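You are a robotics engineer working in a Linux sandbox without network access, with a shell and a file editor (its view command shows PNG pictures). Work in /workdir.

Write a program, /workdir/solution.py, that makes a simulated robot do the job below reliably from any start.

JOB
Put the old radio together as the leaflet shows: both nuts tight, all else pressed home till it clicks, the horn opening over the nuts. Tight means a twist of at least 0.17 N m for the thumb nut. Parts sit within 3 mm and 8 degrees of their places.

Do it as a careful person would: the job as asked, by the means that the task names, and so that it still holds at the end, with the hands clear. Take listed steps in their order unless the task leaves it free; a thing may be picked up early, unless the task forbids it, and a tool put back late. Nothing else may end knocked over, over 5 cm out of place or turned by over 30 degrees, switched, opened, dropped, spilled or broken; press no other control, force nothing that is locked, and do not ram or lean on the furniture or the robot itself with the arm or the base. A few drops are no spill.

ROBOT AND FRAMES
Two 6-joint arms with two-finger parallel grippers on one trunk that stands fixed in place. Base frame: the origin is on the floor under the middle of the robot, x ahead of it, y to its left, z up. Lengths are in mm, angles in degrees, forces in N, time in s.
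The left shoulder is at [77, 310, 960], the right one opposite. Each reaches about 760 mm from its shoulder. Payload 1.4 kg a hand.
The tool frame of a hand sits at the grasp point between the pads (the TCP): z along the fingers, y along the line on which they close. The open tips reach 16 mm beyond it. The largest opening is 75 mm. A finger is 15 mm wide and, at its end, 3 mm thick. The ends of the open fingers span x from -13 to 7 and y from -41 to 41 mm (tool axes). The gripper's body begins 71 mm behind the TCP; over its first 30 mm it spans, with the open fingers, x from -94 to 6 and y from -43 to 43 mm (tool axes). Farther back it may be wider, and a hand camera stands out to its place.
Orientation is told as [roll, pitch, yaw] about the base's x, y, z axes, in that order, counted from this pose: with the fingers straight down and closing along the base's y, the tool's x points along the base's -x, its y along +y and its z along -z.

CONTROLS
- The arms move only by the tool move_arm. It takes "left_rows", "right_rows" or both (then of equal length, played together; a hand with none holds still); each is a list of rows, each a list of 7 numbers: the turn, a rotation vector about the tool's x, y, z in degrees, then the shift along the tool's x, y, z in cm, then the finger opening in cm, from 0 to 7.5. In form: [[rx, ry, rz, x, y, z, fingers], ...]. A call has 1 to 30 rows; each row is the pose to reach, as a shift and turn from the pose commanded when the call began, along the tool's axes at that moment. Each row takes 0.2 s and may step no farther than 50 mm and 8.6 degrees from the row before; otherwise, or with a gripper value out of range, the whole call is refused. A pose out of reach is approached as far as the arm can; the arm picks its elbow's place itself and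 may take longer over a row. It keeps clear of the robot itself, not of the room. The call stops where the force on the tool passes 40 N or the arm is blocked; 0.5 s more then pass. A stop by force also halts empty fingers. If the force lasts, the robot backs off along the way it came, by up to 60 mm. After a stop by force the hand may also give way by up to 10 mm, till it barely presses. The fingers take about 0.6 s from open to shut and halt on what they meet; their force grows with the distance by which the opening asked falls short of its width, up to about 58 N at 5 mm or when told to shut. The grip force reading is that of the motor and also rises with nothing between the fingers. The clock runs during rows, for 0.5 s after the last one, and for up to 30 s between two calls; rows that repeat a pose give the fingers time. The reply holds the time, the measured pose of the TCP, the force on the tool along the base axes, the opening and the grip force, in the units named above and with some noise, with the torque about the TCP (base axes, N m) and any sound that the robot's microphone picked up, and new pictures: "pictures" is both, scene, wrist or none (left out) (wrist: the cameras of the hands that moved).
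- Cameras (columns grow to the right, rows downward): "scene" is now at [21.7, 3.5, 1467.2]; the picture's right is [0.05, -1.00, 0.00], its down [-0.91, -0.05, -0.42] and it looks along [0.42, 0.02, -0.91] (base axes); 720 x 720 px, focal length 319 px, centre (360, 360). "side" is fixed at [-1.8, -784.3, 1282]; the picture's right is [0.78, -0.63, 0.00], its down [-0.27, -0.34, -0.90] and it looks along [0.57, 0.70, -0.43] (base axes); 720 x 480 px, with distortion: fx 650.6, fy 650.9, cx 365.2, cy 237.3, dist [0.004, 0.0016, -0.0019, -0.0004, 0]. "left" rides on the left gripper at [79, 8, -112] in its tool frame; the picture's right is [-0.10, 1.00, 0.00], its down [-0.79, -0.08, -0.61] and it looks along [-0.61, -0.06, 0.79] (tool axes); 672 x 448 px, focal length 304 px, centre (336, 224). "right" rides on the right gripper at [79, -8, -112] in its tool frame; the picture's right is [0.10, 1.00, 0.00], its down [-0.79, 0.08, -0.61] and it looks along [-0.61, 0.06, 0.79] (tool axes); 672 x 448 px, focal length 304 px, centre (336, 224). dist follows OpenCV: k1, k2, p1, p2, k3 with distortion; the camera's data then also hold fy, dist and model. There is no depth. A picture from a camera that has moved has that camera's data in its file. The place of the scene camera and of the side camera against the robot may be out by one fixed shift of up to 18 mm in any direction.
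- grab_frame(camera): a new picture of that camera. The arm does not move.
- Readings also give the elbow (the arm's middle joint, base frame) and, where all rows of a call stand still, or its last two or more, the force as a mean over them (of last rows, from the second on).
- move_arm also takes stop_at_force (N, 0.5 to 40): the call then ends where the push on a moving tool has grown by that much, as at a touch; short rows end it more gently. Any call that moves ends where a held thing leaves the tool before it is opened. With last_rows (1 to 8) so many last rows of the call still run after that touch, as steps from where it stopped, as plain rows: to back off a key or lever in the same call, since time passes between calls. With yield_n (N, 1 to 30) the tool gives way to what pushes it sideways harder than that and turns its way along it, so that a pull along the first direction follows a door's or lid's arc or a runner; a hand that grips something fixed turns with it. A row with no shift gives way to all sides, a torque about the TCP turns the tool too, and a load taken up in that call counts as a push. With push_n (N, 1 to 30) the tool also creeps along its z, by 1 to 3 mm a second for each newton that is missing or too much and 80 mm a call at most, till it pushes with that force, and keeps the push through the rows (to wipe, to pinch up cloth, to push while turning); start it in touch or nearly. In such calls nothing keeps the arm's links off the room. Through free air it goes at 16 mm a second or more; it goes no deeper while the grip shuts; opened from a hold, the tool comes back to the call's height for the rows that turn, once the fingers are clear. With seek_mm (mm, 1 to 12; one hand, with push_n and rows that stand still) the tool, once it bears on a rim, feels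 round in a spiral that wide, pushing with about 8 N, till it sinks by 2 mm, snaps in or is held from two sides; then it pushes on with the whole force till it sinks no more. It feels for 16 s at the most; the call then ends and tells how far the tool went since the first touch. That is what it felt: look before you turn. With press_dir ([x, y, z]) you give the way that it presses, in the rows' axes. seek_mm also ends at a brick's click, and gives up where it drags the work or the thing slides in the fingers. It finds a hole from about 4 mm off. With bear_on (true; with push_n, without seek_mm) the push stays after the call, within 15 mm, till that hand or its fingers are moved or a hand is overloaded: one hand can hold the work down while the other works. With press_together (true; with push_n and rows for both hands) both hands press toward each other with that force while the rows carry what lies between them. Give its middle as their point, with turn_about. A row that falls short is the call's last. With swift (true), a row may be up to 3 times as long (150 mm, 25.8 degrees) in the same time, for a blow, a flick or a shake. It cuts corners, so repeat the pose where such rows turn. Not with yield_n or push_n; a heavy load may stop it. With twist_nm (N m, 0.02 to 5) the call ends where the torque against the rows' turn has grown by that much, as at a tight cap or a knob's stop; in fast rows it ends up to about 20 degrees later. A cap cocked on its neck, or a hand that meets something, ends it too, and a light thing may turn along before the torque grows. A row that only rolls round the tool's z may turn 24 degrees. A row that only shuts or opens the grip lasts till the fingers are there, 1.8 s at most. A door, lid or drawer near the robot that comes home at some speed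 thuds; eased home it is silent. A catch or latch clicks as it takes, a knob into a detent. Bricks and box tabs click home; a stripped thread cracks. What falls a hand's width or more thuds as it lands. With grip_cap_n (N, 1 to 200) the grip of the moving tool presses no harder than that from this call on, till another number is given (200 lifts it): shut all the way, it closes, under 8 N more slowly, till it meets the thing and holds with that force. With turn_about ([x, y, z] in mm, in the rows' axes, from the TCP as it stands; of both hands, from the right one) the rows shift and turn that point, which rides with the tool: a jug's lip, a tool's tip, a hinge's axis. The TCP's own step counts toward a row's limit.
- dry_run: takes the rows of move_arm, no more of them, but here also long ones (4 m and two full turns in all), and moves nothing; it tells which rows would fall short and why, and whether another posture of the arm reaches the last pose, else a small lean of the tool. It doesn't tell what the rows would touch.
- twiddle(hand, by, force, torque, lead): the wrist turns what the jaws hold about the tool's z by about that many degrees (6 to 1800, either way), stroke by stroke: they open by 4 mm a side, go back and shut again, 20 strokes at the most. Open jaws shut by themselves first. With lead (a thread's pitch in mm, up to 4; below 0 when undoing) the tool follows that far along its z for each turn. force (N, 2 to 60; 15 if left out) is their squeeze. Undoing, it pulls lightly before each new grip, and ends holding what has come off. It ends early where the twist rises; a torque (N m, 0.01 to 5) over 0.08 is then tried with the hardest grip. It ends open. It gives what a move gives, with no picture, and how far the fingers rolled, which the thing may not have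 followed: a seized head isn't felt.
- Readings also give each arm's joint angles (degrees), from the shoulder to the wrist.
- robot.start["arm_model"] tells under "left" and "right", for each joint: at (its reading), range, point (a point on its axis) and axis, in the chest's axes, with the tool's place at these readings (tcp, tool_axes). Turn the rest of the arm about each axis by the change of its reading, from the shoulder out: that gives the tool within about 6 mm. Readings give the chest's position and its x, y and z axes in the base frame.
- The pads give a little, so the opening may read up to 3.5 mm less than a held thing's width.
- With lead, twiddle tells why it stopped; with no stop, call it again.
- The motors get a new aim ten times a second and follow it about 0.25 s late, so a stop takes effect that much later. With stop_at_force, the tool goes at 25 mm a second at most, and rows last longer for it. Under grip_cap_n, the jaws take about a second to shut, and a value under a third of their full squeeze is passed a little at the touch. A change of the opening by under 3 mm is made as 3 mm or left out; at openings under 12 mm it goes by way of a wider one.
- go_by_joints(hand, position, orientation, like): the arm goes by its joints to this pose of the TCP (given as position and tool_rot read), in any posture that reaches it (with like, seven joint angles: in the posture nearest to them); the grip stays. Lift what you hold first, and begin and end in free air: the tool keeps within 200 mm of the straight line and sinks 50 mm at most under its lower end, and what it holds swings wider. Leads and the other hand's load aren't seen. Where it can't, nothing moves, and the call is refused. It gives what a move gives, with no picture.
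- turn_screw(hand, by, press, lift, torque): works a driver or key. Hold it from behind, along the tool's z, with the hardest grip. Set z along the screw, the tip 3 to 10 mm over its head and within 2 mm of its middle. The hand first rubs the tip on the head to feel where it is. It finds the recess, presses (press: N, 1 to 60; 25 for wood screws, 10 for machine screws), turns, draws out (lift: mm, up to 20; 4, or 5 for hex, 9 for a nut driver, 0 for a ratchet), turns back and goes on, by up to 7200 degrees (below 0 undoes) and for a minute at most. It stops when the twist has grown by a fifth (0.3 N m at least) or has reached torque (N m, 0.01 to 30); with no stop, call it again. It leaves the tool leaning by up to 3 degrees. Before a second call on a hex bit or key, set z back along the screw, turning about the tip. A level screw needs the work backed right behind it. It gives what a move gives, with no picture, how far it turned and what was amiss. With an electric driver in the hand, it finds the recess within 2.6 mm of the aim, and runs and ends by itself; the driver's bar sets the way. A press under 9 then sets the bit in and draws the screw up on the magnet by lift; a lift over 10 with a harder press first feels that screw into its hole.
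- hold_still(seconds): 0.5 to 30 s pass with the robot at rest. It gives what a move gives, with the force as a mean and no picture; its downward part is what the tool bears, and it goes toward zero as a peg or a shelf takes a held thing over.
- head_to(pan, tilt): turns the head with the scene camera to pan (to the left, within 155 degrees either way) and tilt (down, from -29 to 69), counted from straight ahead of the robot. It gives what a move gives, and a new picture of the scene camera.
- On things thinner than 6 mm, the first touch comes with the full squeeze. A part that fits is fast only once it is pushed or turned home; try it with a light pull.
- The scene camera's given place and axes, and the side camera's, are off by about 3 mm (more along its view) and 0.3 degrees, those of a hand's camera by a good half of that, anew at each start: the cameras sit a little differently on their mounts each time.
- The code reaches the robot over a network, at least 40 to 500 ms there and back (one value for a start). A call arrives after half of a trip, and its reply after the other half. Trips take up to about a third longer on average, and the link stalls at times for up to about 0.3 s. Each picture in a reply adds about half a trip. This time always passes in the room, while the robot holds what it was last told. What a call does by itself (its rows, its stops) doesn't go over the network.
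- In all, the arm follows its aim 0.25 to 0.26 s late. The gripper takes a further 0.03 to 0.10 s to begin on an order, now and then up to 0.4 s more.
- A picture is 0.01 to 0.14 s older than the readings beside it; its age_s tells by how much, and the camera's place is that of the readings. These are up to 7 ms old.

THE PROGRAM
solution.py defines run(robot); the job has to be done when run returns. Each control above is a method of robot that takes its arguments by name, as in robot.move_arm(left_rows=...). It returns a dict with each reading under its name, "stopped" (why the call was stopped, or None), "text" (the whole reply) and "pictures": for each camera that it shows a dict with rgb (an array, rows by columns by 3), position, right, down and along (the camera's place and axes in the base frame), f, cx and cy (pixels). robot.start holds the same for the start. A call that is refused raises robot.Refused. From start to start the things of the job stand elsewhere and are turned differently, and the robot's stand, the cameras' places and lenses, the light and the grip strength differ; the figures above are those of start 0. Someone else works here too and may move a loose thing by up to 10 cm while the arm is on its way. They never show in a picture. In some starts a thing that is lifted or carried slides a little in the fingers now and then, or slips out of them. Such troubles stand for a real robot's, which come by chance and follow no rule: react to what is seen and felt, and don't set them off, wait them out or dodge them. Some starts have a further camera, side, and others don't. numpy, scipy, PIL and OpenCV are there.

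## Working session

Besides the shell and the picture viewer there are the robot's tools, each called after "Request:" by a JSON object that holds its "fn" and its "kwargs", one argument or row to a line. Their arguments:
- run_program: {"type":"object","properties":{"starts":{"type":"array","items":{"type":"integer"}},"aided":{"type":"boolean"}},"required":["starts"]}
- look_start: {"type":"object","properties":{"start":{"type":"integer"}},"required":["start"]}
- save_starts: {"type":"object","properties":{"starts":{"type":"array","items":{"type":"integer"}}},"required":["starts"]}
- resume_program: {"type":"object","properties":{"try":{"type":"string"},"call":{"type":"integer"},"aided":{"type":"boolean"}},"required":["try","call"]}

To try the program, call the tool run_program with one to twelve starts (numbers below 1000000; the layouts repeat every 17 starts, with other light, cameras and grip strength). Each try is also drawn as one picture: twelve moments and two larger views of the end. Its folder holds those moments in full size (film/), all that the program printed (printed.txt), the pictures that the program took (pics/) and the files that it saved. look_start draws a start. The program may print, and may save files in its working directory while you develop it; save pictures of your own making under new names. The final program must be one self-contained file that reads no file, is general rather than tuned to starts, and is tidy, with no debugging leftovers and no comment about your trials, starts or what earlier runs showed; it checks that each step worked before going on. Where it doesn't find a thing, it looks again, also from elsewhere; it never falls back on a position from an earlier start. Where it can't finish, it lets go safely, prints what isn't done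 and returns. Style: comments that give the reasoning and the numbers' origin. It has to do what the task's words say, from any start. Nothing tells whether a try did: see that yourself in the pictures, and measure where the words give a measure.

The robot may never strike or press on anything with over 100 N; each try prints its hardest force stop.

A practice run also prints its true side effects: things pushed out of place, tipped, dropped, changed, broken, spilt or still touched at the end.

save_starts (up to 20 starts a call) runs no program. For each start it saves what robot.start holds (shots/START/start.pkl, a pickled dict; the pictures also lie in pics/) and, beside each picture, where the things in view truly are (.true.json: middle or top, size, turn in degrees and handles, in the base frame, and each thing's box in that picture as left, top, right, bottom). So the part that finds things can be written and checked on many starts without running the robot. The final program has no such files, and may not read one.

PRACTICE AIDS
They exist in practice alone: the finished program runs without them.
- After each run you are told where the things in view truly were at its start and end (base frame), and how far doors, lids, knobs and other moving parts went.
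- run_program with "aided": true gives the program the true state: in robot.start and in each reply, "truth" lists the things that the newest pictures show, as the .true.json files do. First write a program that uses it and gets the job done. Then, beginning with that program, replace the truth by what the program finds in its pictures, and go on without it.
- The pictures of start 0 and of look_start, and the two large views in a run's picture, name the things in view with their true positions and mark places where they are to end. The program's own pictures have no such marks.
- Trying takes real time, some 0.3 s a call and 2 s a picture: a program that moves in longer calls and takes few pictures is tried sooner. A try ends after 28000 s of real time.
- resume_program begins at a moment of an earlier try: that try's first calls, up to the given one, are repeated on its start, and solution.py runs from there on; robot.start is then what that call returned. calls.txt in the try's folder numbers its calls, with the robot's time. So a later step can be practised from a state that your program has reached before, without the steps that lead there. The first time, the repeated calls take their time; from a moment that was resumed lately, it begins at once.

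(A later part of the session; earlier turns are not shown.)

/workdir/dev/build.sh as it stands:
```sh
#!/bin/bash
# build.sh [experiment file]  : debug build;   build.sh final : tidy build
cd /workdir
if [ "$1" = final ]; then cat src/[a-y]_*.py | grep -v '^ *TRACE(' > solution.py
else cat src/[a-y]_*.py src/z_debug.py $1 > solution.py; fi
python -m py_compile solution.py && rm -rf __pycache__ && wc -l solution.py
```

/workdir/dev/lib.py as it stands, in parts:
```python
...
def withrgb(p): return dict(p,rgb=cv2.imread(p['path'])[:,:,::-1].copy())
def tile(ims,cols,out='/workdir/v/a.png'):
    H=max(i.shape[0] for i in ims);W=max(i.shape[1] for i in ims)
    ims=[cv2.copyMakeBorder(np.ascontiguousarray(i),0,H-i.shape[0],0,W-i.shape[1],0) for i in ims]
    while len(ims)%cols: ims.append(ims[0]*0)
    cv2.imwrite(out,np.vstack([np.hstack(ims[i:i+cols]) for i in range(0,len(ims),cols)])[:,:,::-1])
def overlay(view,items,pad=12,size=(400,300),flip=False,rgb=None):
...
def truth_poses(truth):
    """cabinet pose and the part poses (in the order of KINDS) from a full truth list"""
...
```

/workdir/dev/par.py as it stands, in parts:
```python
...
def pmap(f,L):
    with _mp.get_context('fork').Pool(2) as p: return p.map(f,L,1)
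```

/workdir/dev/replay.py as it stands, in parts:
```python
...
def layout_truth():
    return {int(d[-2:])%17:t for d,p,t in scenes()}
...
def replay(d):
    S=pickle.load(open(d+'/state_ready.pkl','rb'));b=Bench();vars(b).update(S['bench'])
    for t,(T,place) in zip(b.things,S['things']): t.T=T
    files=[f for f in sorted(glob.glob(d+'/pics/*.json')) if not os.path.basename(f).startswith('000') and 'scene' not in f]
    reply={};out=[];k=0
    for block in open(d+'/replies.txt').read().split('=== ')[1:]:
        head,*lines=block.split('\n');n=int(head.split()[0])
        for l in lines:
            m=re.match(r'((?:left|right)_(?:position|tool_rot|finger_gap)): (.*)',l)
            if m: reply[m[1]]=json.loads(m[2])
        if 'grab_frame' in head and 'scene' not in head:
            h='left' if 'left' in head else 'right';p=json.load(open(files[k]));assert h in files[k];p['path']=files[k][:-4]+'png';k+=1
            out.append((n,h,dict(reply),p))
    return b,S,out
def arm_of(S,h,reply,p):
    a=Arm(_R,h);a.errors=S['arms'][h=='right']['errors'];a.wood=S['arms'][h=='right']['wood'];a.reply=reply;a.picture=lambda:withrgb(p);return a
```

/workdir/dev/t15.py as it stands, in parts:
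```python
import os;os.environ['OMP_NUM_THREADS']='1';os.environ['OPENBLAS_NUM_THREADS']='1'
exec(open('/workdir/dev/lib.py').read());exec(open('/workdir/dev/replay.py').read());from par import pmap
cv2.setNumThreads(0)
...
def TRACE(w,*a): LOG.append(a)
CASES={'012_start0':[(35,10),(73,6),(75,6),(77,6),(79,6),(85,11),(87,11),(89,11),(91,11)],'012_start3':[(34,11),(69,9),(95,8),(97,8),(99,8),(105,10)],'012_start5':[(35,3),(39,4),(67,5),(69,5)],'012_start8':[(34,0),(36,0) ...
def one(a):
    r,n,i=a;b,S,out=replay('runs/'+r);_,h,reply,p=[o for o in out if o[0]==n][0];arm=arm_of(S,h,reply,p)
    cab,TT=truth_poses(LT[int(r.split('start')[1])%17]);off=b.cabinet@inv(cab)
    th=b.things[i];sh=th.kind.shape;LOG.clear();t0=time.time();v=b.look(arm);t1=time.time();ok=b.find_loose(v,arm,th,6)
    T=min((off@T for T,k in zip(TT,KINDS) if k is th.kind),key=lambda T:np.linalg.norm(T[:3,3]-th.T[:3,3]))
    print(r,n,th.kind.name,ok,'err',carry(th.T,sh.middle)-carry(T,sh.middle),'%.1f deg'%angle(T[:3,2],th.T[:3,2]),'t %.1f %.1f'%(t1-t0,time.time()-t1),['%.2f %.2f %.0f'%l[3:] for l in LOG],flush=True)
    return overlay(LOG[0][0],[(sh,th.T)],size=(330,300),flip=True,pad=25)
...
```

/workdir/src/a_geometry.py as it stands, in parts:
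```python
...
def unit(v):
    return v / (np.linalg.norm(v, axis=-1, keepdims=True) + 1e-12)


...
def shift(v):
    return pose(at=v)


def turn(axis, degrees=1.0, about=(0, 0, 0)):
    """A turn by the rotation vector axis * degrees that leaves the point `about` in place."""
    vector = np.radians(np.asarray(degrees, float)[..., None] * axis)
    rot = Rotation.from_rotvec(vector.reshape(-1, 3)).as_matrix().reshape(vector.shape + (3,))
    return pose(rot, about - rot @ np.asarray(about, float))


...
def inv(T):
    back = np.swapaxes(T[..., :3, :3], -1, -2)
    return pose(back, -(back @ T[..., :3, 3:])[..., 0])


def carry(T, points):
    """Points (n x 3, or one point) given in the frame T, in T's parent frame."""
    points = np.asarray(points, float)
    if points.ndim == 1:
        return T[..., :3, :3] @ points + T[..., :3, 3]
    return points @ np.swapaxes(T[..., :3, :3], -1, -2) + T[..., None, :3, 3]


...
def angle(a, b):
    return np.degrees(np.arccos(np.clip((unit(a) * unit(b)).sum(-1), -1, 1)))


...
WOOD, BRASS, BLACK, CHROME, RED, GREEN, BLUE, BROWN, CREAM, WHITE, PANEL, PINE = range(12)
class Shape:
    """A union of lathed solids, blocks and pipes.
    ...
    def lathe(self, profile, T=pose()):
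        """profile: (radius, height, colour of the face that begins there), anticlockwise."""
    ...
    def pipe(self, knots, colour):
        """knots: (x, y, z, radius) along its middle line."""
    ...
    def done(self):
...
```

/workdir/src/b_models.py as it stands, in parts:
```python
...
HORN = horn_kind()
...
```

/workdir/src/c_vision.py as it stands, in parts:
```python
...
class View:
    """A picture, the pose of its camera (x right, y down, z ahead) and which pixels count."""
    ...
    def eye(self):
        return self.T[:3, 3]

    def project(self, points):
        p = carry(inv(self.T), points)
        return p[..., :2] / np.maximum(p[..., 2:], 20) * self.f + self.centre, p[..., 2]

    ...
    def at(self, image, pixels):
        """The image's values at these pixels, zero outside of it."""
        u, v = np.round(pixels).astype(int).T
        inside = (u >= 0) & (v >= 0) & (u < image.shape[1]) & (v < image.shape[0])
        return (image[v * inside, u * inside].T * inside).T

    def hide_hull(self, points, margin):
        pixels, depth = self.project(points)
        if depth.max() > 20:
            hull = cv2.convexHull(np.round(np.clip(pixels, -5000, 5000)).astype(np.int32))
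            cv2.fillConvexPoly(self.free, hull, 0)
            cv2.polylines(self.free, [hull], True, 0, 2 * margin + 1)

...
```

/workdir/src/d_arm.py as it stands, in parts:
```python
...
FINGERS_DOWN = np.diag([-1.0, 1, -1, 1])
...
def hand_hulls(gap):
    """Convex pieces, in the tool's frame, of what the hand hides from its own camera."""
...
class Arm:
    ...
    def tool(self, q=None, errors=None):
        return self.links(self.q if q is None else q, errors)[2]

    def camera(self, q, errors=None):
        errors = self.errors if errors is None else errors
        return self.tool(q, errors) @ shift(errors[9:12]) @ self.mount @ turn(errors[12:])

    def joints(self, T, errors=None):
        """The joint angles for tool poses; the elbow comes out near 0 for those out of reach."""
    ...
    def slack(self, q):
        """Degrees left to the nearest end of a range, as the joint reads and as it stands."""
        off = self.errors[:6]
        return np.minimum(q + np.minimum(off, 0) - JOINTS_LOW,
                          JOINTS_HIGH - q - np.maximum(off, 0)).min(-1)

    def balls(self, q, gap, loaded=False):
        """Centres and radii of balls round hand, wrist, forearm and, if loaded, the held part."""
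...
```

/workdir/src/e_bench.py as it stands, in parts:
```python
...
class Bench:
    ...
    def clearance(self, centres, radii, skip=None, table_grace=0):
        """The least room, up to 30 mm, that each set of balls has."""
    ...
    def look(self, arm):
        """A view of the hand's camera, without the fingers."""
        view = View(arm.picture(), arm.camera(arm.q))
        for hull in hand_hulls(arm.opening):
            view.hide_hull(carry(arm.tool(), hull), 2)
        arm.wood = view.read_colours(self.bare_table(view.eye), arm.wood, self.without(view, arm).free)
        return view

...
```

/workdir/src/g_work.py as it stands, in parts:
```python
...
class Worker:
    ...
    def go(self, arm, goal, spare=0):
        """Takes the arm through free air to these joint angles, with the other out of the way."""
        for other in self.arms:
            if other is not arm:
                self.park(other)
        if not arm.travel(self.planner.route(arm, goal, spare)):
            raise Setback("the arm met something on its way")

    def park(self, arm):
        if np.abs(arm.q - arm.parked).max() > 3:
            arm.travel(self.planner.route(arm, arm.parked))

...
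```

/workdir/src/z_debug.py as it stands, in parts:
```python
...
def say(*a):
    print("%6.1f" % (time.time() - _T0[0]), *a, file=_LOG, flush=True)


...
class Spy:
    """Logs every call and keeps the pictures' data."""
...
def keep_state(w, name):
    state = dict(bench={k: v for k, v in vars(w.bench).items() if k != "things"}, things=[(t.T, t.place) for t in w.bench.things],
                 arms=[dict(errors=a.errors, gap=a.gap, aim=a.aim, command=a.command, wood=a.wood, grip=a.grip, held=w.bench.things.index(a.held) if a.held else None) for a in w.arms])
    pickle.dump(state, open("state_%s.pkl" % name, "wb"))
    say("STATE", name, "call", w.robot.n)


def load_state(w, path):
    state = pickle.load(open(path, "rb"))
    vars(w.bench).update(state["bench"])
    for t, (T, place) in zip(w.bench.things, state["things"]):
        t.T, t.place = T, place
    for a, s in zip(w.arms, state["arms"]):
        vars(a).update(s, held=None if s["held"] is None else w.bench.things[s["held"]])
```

```bash
cd /workdir; cat > dev/t16.py <<'E'
import os;os.environ['OMP_NUM_THREADS']='1';os.environ['OPENBLAS_NUM_THREADS']='1'
exec(open('/workdir/dev/lib.py').read());exec(open('/workdir/dev/replay.py').read())
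LT=layout_truth();ims=[];keep=[]
for r in ['012_start0','012_start3','012_start5','012_start8']:
    b,S,out=replay('runs/'+r);cab,TT=truth_poses(LT[int(r.split('start')[1])%17]);T=b.cabinet@inv(cab)@TT[11]
    for n,h,reply,p in out:
        if r=='012_start0' and n>91 or r=='012_start3' and n>34: continue
        arm=arm_of(S,h,reply,p);v=View(withrgb(p),arm.camera(arm.q))
        uv,d=v.project(carry(T,HORN.shape.sparse));ins=((uv>0)&(uv<(672,448))).all(1).mean()
        if ins>0.7 and d.mean()<300:
            for hull in hand_hulls(arm.opening): v.hide_hull(carry(arm.tool(), hull), 2)
            f=v.at(v.free,uv).mean()
            if f>0.6:
                print(r,n,h,'%.2f %.0f'%(f,d.mean()));keep.append((r,n))
                ims.append(overlay(v,[(HORN.shape,T)],size=(480,400),flip=True,pad=25,rgb=withrgb(p)['rgb']))
tile(ims[:12],4);print(keep)
E
python dev/t16.py
```

```text
012_start0 85 right 0.90 191
012_start0 87 right 0.91 207
012_start0 89 right 0.87 198
012_start0 91 right 0.86 148
012_start3 34 right 0.80 155
[('012_start0', 85), ('012_start0', 87), ('012_start0', 89), ('012_start0', 91), ('012_start3', 34)]
```

View /workdir/v/a.png

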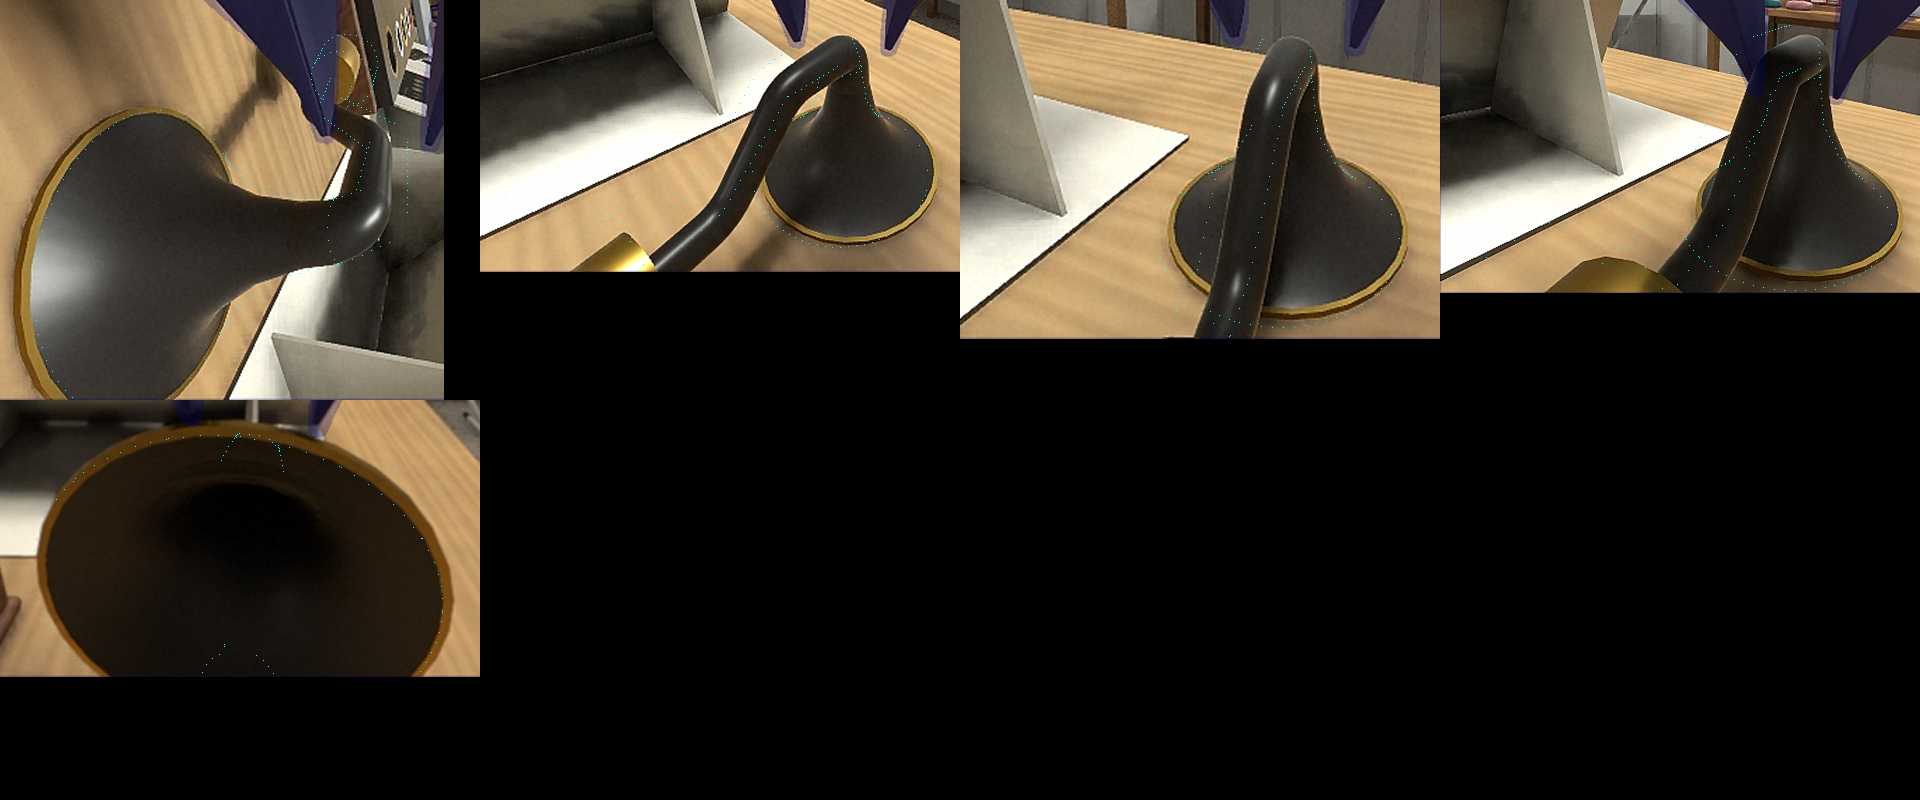

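```bash
cd /workdir; grep -h STATE runs/012_start3/log.txt runs/012_start0/log.txt runs/012_start5/log.txt runs/012_start8/log.txt; cat > dev/x4.py <<'E'


def run(robot):
    w = Worker(Spy(robot))
    start = int(os.getcwd().split("start")[-1])
    load_state(w, "/workdir/runs/012_start%d/state_ready.pkl" % start)
    keep_state(w, "ready")
    b = w.bench
    thing = b.things[11]
    centre = carry(thing.T, thing.kind.shape.middle)
    arm = w.arms[int(centre[1] < 0)]
    yaw, tilt, lean, far = w.planner.random.uniform((-180, -80, -50, 190), (180, 50, 50, 270), (20000, 4)).T
    tools = turn(Z, yaw) @ turn(Y, tilt) @ turn(X, lean) @ FINGERS_DOWN
    sight = carry(tools, carry(turn(Y, -25), Z))
    sight = carry(tools, unit(arm.mount[:3, 2] - 0.2 * arm.mount[:3, 1]))
    tools[:, :3, 3] = centre - sight * far[:, None] - carry(tools, arm.mount[:3, 3])
    q = arm.joints(tools)
    ok = arm.slack(q) > 5
    q, sight = q[ok], sight[ok]
    centres, radii = arm.balls(q, 75)
    ok = b.clearance(centres, radii) > 22
    q, sight = q[ok], sight[ok]
    near = np.full(len(q), 180.0)
    for k in range(12):
        i = np.argmax(near - np.abs(q - arm.q).max(1) / 20)
        near = np.minimum(near, angle(sight, sight[i]))
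        try:
            w.go(arm, q[i])
        except Setback as e:
            say(e)
            continue
        say(sight[i])
        b.look(arm)
    w.park(arm)
E
dev/build.sh dev/x4.py
```

```text
  98.3 STATE ready call 32
 129.8 STATE lined11 call 46
 164.6 STATE in11 call 54
 217.6 STATE lined9 call 77
 232.9 STATE in9 call 82
 323.8 STATE lined10 call 130
 344.3 STATE in10 call 138
  97.5 STATE ready call 32
 147.9 STATE lined10 call 49
 194.1 STATE in10 call 61
 104.8 STATE ready call 32
 150.7 STATE lined4 call 47
 169.7 STATE in4 call 52
 100.3 STATE ready call 32
 129.3 STATE lined0 call 43
 178.1 STATE in0 call 55
 249.0 STATE lined2 call 90
 254.4 STATE in2 call 91
1806 solution.py
```

Request:
{"fn": "resume_program", "kwargs": {
  "try": "012_start3",
  "call": 32,
  "aided": true
}}

```text
start 3: the program ran to its end; ended at 143 s after 26 calls; force stops 0; side effects: none; picture: runs/013_start3/film.png
truly, at the start (base frame, mm): radio cabinet middle [536.0, -20.0, 779.0], turned -90.0 degrees; brass link middle [448.0, -253.0, 749.0], turned 37.0 degrees; thumb nut middle [381.0, -201.0, 748.0], turned -16.0 degrees; thumb nut middle [452.0, -355.0, 748.0], turned 131.0 degrees; radio knob middle [371.0, -67.0, 751.0], turned -130.0 degrees; radio knob middle [379.0, -287.0, 751.0], turned -81.0 degrees; radio valve middle [570.0, 262.0, 757.0], turned 27.0 degrees; radio valve middle [515.0, 448.0, 757.0], turned 11.0 degrees; radio valve middle [395.0, 144.0, 757.0], turned 96.0 degrees; radio valve middle [316.0, 277.0, 757.0], turned 48.0 degrees; tuning coil middle [492.0, 365.0, 748.0], turned 143.0 degrees; tuning coil middle [489.0, 262.0, 748.0], turned 139.0 degrees; speaker horn middle [555.0, -338.0, 841.0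], turned -97.0 degrees; coil holder middle [420.0, 295.0, 750.0], turned -90.0 degrees
truly, at the end (base frame, mm): radio cabinet middle [536.0, -20.0, 779.0], turned -90.0 degrees; brass link middle [448.0, -253.0, 749.0], turned 37.0 degrees; thumb nut middle [381.0, -201.0, 748.0], turned -16.0 degrees; thumb nut middle [452.0, -355.0, 748.0], turned 131.0 degrees; radio knob middle [371.0, -67.0, 751.0], turned -130.0 degrees; radio knob middle [379.0, -287.0, 751.0], turned -81.0 degrees; radio valve middle [570.0, 262.0, 757.0], turned 27.0 degrees; radio valve middle [515.0, 448.0, 757.0], turned 11.0 degrees; radio valve middle [395.0, 144.0, 757.0], turned 96.0 degrees; radio valve middle [316.0, 277.0, 757.0], turned 48.0 degrees; tuning coil middle [492.0, 365.0, 748.0], turned 143.0 degrees; tuning coil middle [489.0, 262.0, 748.0], turned 139.0 degrees; speaker horn middle [555.0, -338.0, 841.0], turned -97.0 degrees; coil holder middle [420.0, 295.0, 750.0], turned -90.0 degrees
```

Request:
{"fn": "resume_program", "kwargs": {
  "try": "012_start0",
  "call": 32,
  "aided": true
}}

```text
start 0: the program ran to its end; ended at 135 s after 25 calls; force stops 0; side effects: none; picture: runs/014_start0/film.png
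truly, at the start (base frame, mm): radio cabinet middle [585.0, -40.0, 779.0], turned -90.0 degrees; brass link middle [391.0, -93.0, 749.0], turned -123.0 degrees; thumb nut middle [465.0, -296.0, 748.0], turned -105.0 degrees; thumb nut middle [455.0, -129.0, 748.0], turned 172.0 degrees; radio knob middle [400.0, -244.0, 751.0], turned 43.0 degrees; radio knob middle [491.0, -396.0, 751.0], turned 81.0 degrees; radio valve middle [426.0, 37.0, 757.0], turned 109.0 degrees; radio valve middle [632.0, 289.0, 757.0], turned -32.0 degrees; radio valve middle [557.0, 378.0, 757.0], turned 47.0 degrees; radio valve middle [466.0, 395.0, 757.0], turned 8.0 degrees; tuning coil middle [643.0, 210.0, 748.0], turned 50.0 degrees; tuning coil middle [432.0, 139.0, 748.0], turned -152.0 degrees; speaker horn middle [619.0, -394.0, 789.0], turned 13.0 degrees; coil holder middle [470.0, 245.0, 750.0], turned -90.0 degrees
truly, at the end (base frame, mm): radio cabinet middle [585.0, -40.0, 779.0], turned -90.0 degrees; brass link middle [391.0, -93.0, 749.0], turned -123.0 degrees; thumb nut middle [465.0, -296.0, 748.0], turned -105.0 degrees; thumb nut middle [455.0, -129.0, 748.0], turned 172.0 degrees; radio knob middle [400.0, -244.0, 751.0], turned 43.0 degrees; radio knob middle [491.0, -396.0, 751.0], turned 81.0 degrees; radio valve middle [426.0, 37.0, 757.0], turned 109.0 degrees; radio valve middle [632.0, 289.0, 757.0], turned -32.0 degrees; radio valve middle [557.0, 378.0, 757.0], turned 47.0 degrees; radio valve middle [466.0, 395.0, 757.0], turned 8.0 degrees; tuning coil middle [643.0, 210.0, 748.0], turned 50.0 degrees; tuning coil middle [432.0, 139.0, 748.0], turned -152.0 degrees; speaker horn middle [619.0, -394.0, 789.0], turned 13.0 degrees
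```

```bash
cd /workdir; cat > dev/t16.py <<'E'
import os;os.environ['OMP_NUM_THREADS']='1';os.environ['OPENBLAS_NUM_THREADS']='1'
exec(open('/workdir/dev/lib.py').read());exec(open('/workdir/dev/replay.py').read())
LT=layout_truth();keep=[]
for r,o in [('013_start3','v/a.png'),('014_start0','v/b.png')]:
    ims=[]
    b,S,out=replay('runs/'+r);cab,TT=truth_poses(LT[int(r.split('start')[1])%17]);T=b.cabinet@inv(cab)@TT[11]
    for n,h,reply,p in out:
        arm=arm_of(S,h,reply,p);v=View(withrgb(p),arm.camera(arm.q))
        for hull in hand_hulls(arm.opening): v.hide_hull(carry(arm.tool(), hull), 2)
        ims.append(overlay(v,[(HORN.shape,T)],size=(460,400),flip=True,pad=25,rgb=withrgb(p)['rgb']))
    tile(ims[:12],4,o)
E
ls runs/013_start3/pics | head -40; python dev/t16.py
```

```text
042_right.json
042_right.png
045_right.json
045_right.png
048_right.json
048_right.png
052_right.json
052_right.png
055_right.json
055_right.png
058_right.json
058_right.png
060_right.json
060_right.png
063_right.json
063_right.png
065_right.json
065_right.png
068_right.json
068_right.png
070_right.json
070_right.png
073_right.json
073_right.png
075_right.json
075_right.png
```

```bash
cd /workdir; python - <<'E'
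import re
s=open('dev/replay.py').read()
s=s.replace("    reply={};out=[];k=0\n","    reply={};out=[];k=len(files)-len(re.findall(r\"=== \\d+ grab_frame {'camera': '(?:left|right)\",open(d+'/replies.txt').read()))\n")
open('dev/replay.py','w').write(s)
E
python dev/t16.py
```

```text
(no output)
```

View /workdir/v/a.png

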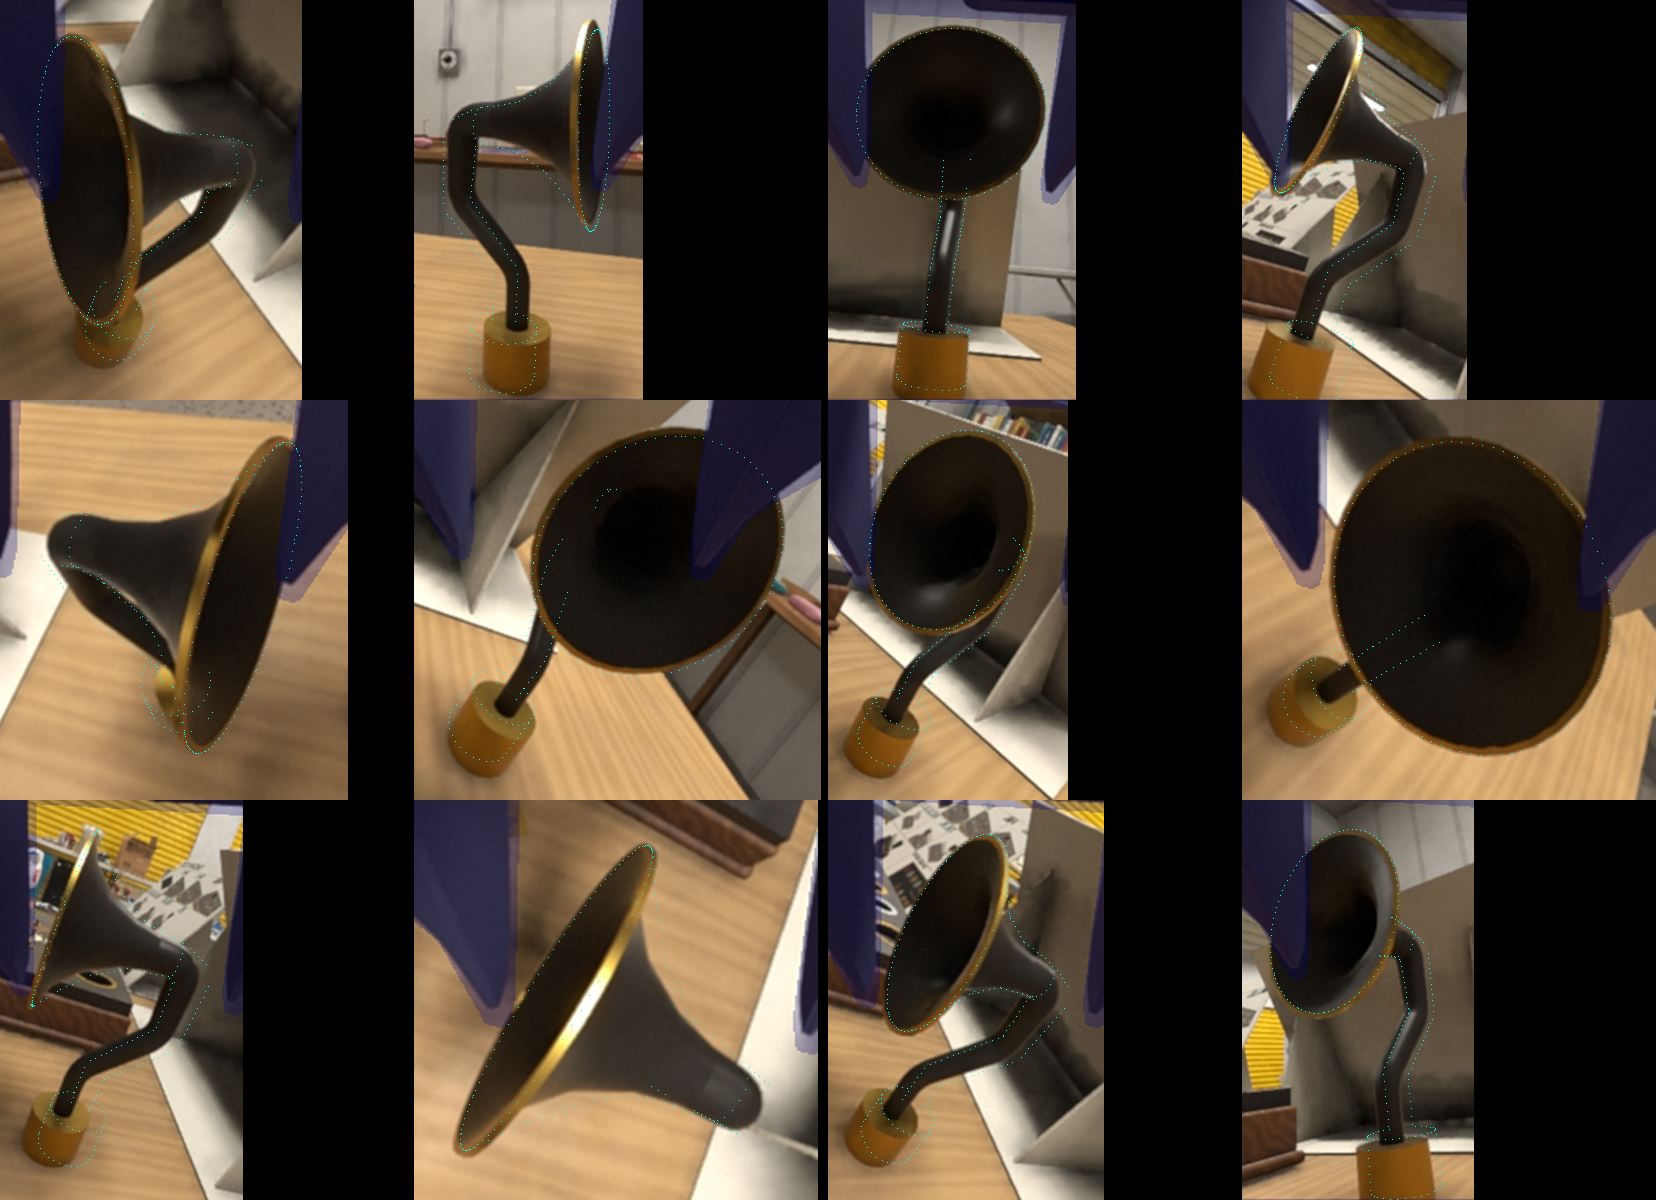

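View /workdir/v/b.png

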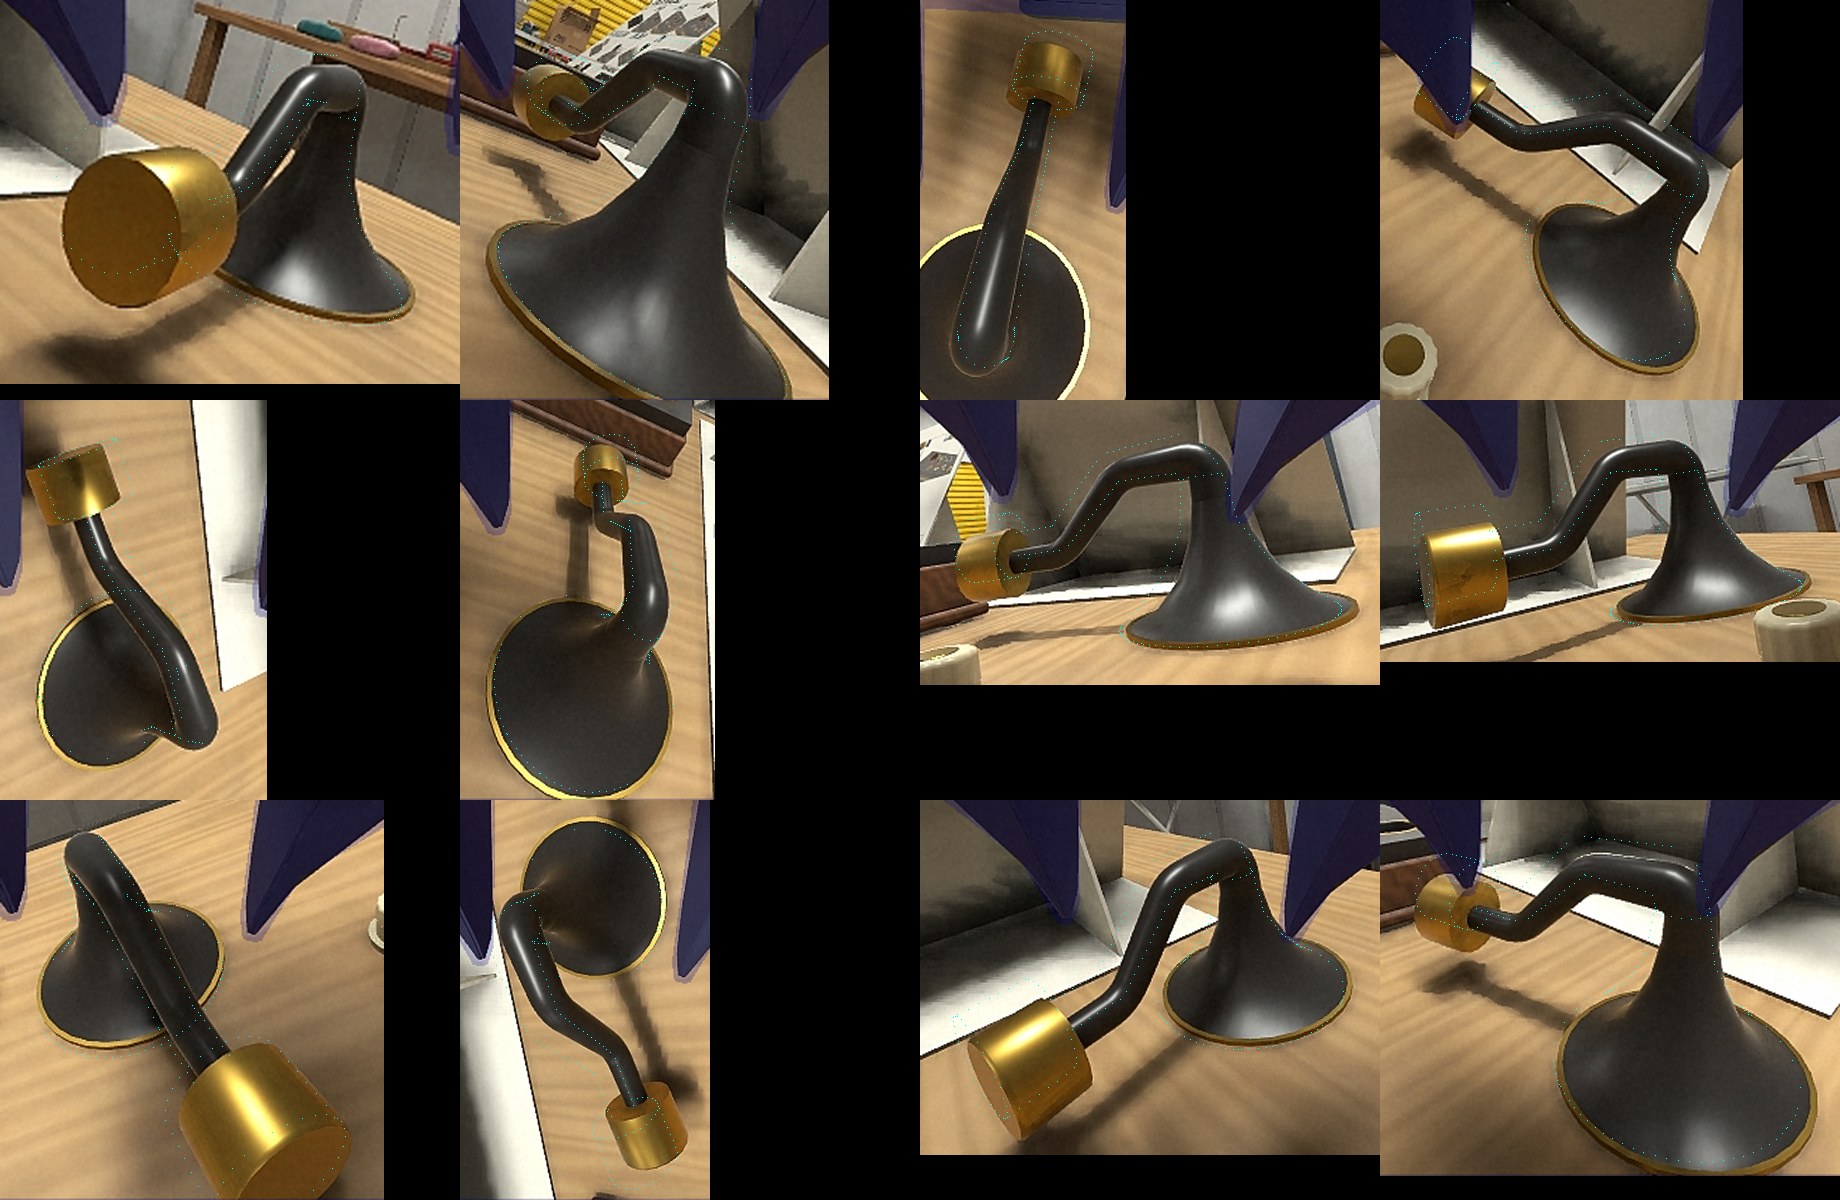

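```bash
cd /workdir; cat > dev/hornfit.py <<'E'
import os;os.environ['OMP_NUM_THREADS']='1';os.environ['OPENBLAS_NUM_THREADS']='1'
exec(open('/workdir/dev/lib.py').read());exec(open('/workdir/dev/replay.py').read());from par import pmap
LT=layout_truth();V=[];TS=[]
names='plug_r plug_h r0 z1 r1 x2 z2 r2 x3 z3 r3 zb x4 r4 rb1 rb2 rb3 rb4 mouth rim_r rim_t cut1 cut2 cut3'.split()
p0=np.array([19.6,26.4,6.8,58,7.2,-42,96,8.7,-44,146,10.7,147,-26,11.4,14,20,30,42,43,55,3,7,8,9.])
def horn(p):
    d=dict(zip(names,p));globals().update(d)
    s=Shape(2).lathe([(0,0,BRASS),(plug_r,0,BRASS),(plug_r,plug_h,BRASS),(0,plug_h,BRASS)])
    K=np.array([(0,0,plug_h,r0),(0,0,z1,r1),(x2,0,z2,r2),(x3,0,z3,r3),(x4,0,zb,r4)]);knots=[K[0]]
    for a,b,c,cut in zip(K,K[1:],K[2:],(cut1,cut2,cut3)):
        u=b+(a-b)*cut/np.linalg.norm((a-b)[:3]);v=b+(c-b)*cut/np.linalg.norm((c-b)[:3]);knots+=[u,(u+v+2*b)/4,v]
    knots.append(K[-1]);s.pipe(knots,BLACK);s.knots=np.array(knots)
    s.profile=[(0,x4,BLACK),(r4,x4,BLACK),(rb1,mouth-48,BLACK),(rb2,mouth-33,BLACK),(rb3,mouth-20,BLACK),(rb4,mouth-9.5,BLACK),(rim_r-2,mouth-rim_t,BRASS),(rim_r,mouth-rim_t,BRASS),(rim_r,mouth,BRASS),(rim_r-2.5,mouth,BLACK),(0,mouth,BLACK)]
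    s.lathe(s.profile,shift([0,0,zb])@turn(Y,90));s.done();s.quick_distance=s.distance
    return s
for k,r in enumerate(['013_start3','014_start0']):
    b,S,out=replay('runs/'+r);cab,TT=truth_poses(LT[int(r.split('start')[1])%17]);T=b.cabinet@inv(cab)@TT[11]@shift(8*X)
    TS.append(T)
    for n,h,reply,p in out:
        arm=arm_of(S,h,reply,p);v=View(withrgb(p),arm.camera(arm.q));v.raw=withrgb(p)['rgb']
        for hull in hand_hulls(arm.opening): v.hide_hull(carry(arm.tool(), hull), 2)
        v.k=k;V.append(v)
def edges(v,s,T):
    P,N=s.edges(carry(inv(T),v.eye));P=carry(T,P);return P,unit((N@T[:3,:3].T@v.T[:3,:3])[:,:2])
def meas(v,uv,n,sig):
    s=np.arange(-3*sig-1,3*sig+1.1,.5);Q=uv[:,None]+s[None,:,None]*n[:,None];c=cv2.remap(v.rgb,Q.astype(np.float32),None,cv2.INTER_LINEAR)
    d=c[:,2:]-c[:,:-2];m=d.mean(2,keepdims=True);g=np.sqrt(m[...,0]**2+4*((d-m)**2).mean(2))/(c.mean((1,2))[:,None]+20);s=s[1:-1]
    w=(g**2/(g.max(1,keepdims=True)**2+.03**2))**2*np.exp(-.5*(s/sig)**2)
    return (w*s).sum(1)/(w.sum(1)+1e-9),np.clip(w.max(1),0,1)*v.at(v.free,uv)
from scipy.spatial import cKDTree
p=p0.copy();n_p=len(p);N=n_p+12+6*len(V);x=np.zeros(N)
pr=np.r_[np.full(n_p,.1),[1e3,1e3,.1,.1,.1,.1],[.1]*6,np.tile([100,100,100,5,5,5],len(V))];pr[n_p-3:n_p]=1
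def poseof(i,x):
    v=V[i];a=x[n_p+6*v.k:][:6];e=x[n_p+12+6*i:][:6];c=carry(TS[v.k],(0,0,100))
    return shift(e[3:])@turn(e[:3],1,c)@shift(a[3:])@turn(a[:3],1,c)@TS[v.k]
def one(i):
    v=V[i];T=poseof(i,x);P,n=edges(v,s,T);uv=v.project(P)[0];off,w=meas(v,uv,n,sig);J=np.zeros((len(P),N))
    for j,s2 in enumerate(ss):
        P2,n2=edges(v,s2,T);u2=v.project(P2)[0];D,m=cKDTree(u2).query(uv);J[:,j]=np.where(D<.4,((u2[m]-uv)*n).sum(1)/.05,0)
    for j in [*range(n_p+6*v.k,n_p+6*v.k+6),*range(n_p+12+6*i,n_p+18+6*i)]:
        J[:,j]=((v.project(carry(poseof(i,x+.01*np.eye(N)[j])@inv(T),P))[0]-uv)*n).sum(1)/.01
    return J.T@(J*w[:,None]),J.T@(w*off),(w*off**2).sum(),w.sum()
for it,sig in enumerate([4,4,3,3,2,2,2,1.5,1.5,1.2,1,1,1,.8,.8,.8]):
    s=horn(p0+x[:n_p]);ss=[horn(p0+x[:n_p]+.05*e) for e in np.eye(n_p)] if it>1 else []
    R=pmap(one,range(len(V)));H,b,e2,ws=[sum(r[k] for r in R) for k in range(4)]
    x+=1.3*np.linalg.solve(H+np.diag(pr),b-pr*x);print(it,np.sqrt(e2/ws).round(2),ws.round(),(p0+x[:n_p]).round(1),flush=True)
s=horn(p0+x[:n_p]);print(s.knots.round(1).tolist(),np.round(s.profile,1).tolist(),s.low,s.high);print(x[n_p:n_p+12],x[n_p+12:].reshape(-1,6).std(0))
for k in (0,1): print(poseof(12*k,x))
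for k,o in enumerate(['v/a.png','v/b.png']): tile([overlay(v,[(s,poseof(i,x))],size=(400,380),flip=True,pad=15,rgb=v.raw) for i,v in enumerate(V) if v.k==k][:8],4,o)
E
time python dev/hornfit.py
```

```text
0 2.89 4539.0 [ 19.6  26.4   6.8  58.    7.2 -42.   96.    8.7 -44.  146.   10.7 147.  -26.   11.4  14.   20.   30.   42.   43.   55.    3.    7.    8.    9. ]
1 1.83 5947.0 [ 19.6  26.4   6.8  58.    7.2 -42.   96.    8.7 -44.  146.   10.7 147.  -26.   11.4  14.   20.   30.   42.   43.   55.    3.    7.    8.    9. ]
2 1.41 5832.0 [ 19.9  27.7   6.4  59.7   7.2 -39.5 100.    8.6 -40.  147.4  10.8 150.5 -25.9  11.3  13.7  19.5  27.9  40.8  42.6  55.8   1.3   6.9   8.1   8.7]
3 1.16 6238.0 [ 19.8  27.9   6.5  60.1   7.2 -39.7 100.2   8.5 -39.6 148.2  10.6 150.6 -26.7  11.3  13.5  19.4  26.8  40.2  42.2  55.8   0.6   6.9   8.6   9.2]
4 0.87 5865.0 [ 19.7  27.8   6.5  60.    7.3 -39.9 100.3   8.6 -39.6 148.3  10.6 150.5 -27.1  11.2  13.5  19.3  26.7  40.   42.2  55.8   0.5   7.2   8.5   9. ]
5 0.85 5893.0 [ 19.7  27.8   6.5  60.1   7.3 -39.9 100.3   8.6 -39.5 148.5  10.6 150.6 -27.4  11.2  13.5  19.3  26.6  39.8  42.2  55.8   0.3   7.2   8.4   9.2]
6 0.84 5904.0 [ 19.7  27.8   6.5  60.    7.3 -39.8 100.4   8.6 -39.5 148.6  10.6 150.5 -27.7  11.1  13.5  19.2  26.5  39.5  42.2  55.8   0.2   7.2   8.6   9.2]
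7 0.68 5588.0 [ 19.7  27.8   6.5  60.1   7.3 -39.9 100.3   8.6 -39.5 148.5  10.6 150.4 -28.   11.1  13.5  19.2  26.5  39.3  42.2  55.8   0.1   7.5   8.5   9.2]
8 0.67 5596.0 [ 19.7  27.7   6.5  60.    7.2 -39.8 100.1   8.6 -39.5 148.3  10.6 150.3 -28.3  11.1  13.4  19.2  26.5  39.1  42.2  55.8   0.1   7.4   8.3   9.2]
9 0.55 5359.0 [ 19.7  27.5   6.5  59.8   7.3 -39.9 100.1   8.6 -39.5 148.   10.6 150.1 -28.6  11.1  13.4  19.2  26.6  38.9  42.1  55.8   0.1   7.5   8.4   9. ]
10 0.47 5167.0 [ 19.7  27.5   6.6  59.7   7.2 -39.9 100.    8.6 -39.6 147.8  10.6 149.9 -28.8  11.1  13.4  19.2  26.6  38.8  42.1  55.8   0.    7.5   8.3   9. ]
11 0.46 5179.0 [ 19.7  27.5   6.6  59.6   7.2 -40.  100.    8.6 -39.8 147.8  10.6 150.  -29.1  11.1  13.4  19.2  26.7  38.7  42.   55.8   0.2   7.7   8.3   9.1]
12 0.46 5160.0 [ 19.8  27.4   6.6  59.6   7.2 -40.  100.    8.6 -39.7 147.6  10.6 150.  -29.3  11.   13.4  19.2  26.8  38.6  42.1  55.9   0.1   7.7   8.3   8.9]
13 0.38 5065.0 [ 19.8  27.4   6.6  59.5   7.2 -40.   99.9   8.6 -39.8 147.4  10.6 149.9 -29.5  11.   13.4  19.2  26.8  38.5  42.1  55.9   0.1   7.7   8.2   8.8]
14 0.38 5073.0 [ 19.8  27.3   6.6  59.5   7.2 -40.   99.9   8.6 -39.8 147.2  10.6 149.8 -29.6  11.   13.4  19.2  26.8  38.4  42.   55.9  -0.    7.7   8.2   8.8]
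15 0.37 3634.0 [ 19.8  27.4   6.6  59.5   7.2 -40.1 100.    8.6 -39.8 147.3  10.6 150.  -29.7  11.   13.4  19.3  26.8  38.6  42.1  55.8  -0.    7.7   8.2   8.7]
[[0.0, 0.0, 27.4, 6.6], [0.0, 0.0, 51.8, 7.1], [-1.4, 0.0, 59.0, 7.3], [-5.4, 0.0, 65.0, 7.4], [-34.3, 0.0, 94.2, 8.4], [-38.6, 0.0, 100.6, 8.7], [-40.0, 0.0, 108.1, 9.0], [-39.8, 0.0, 138.5, 10.3], [-37.7, 0.0, 145.6, 10.6], [-31.4, 0.0, 149.5, 10.9], [-29.7, 0.0, 150.0, 11.0]] [[0.0, -29.7, 2.0], [11.0, -29.7, 2.0], [13.4, -5.9, 2.0], [19.3, 9.1, 2.0], [26.8, 22.1, 2.0], [38.6, 32.6, 2.0], [53.8, 42.2, 1.0], [55.8, 42.2, 1.0], [55.8, 42.1, 1.0], [53.3, 42.1, 2.0], [0.0, 42.1, 2.0]] [-50.1  -55.78   0.  ] [ 42.16  55.78 205.73]
[-0.12  0.07  0.09 -1.53  0.22 -3.08 -0.66 -0.13  0.44 -2.56 -2.22 -1.11] [0.11 0.1  0.06 0.67 0.85 1.21]
[[  -0.99   -0.13    0.01  536.94]
 [   0.13   -0.99    0.   -336.87]
 [   0.01    0.      1.    742.27]
 [   0.      0.      0.      1.  ]]
[[   0.      0.97    0.23  598.87]
 [  -0.01    0.23   -0.97 -299.63]
 [  -1.     -0.      0.01  791.07]
 [   0.      0.      0.      1.  ]]
real	1m39.445s
user	2m19.718s
sys	0m1.649s
```

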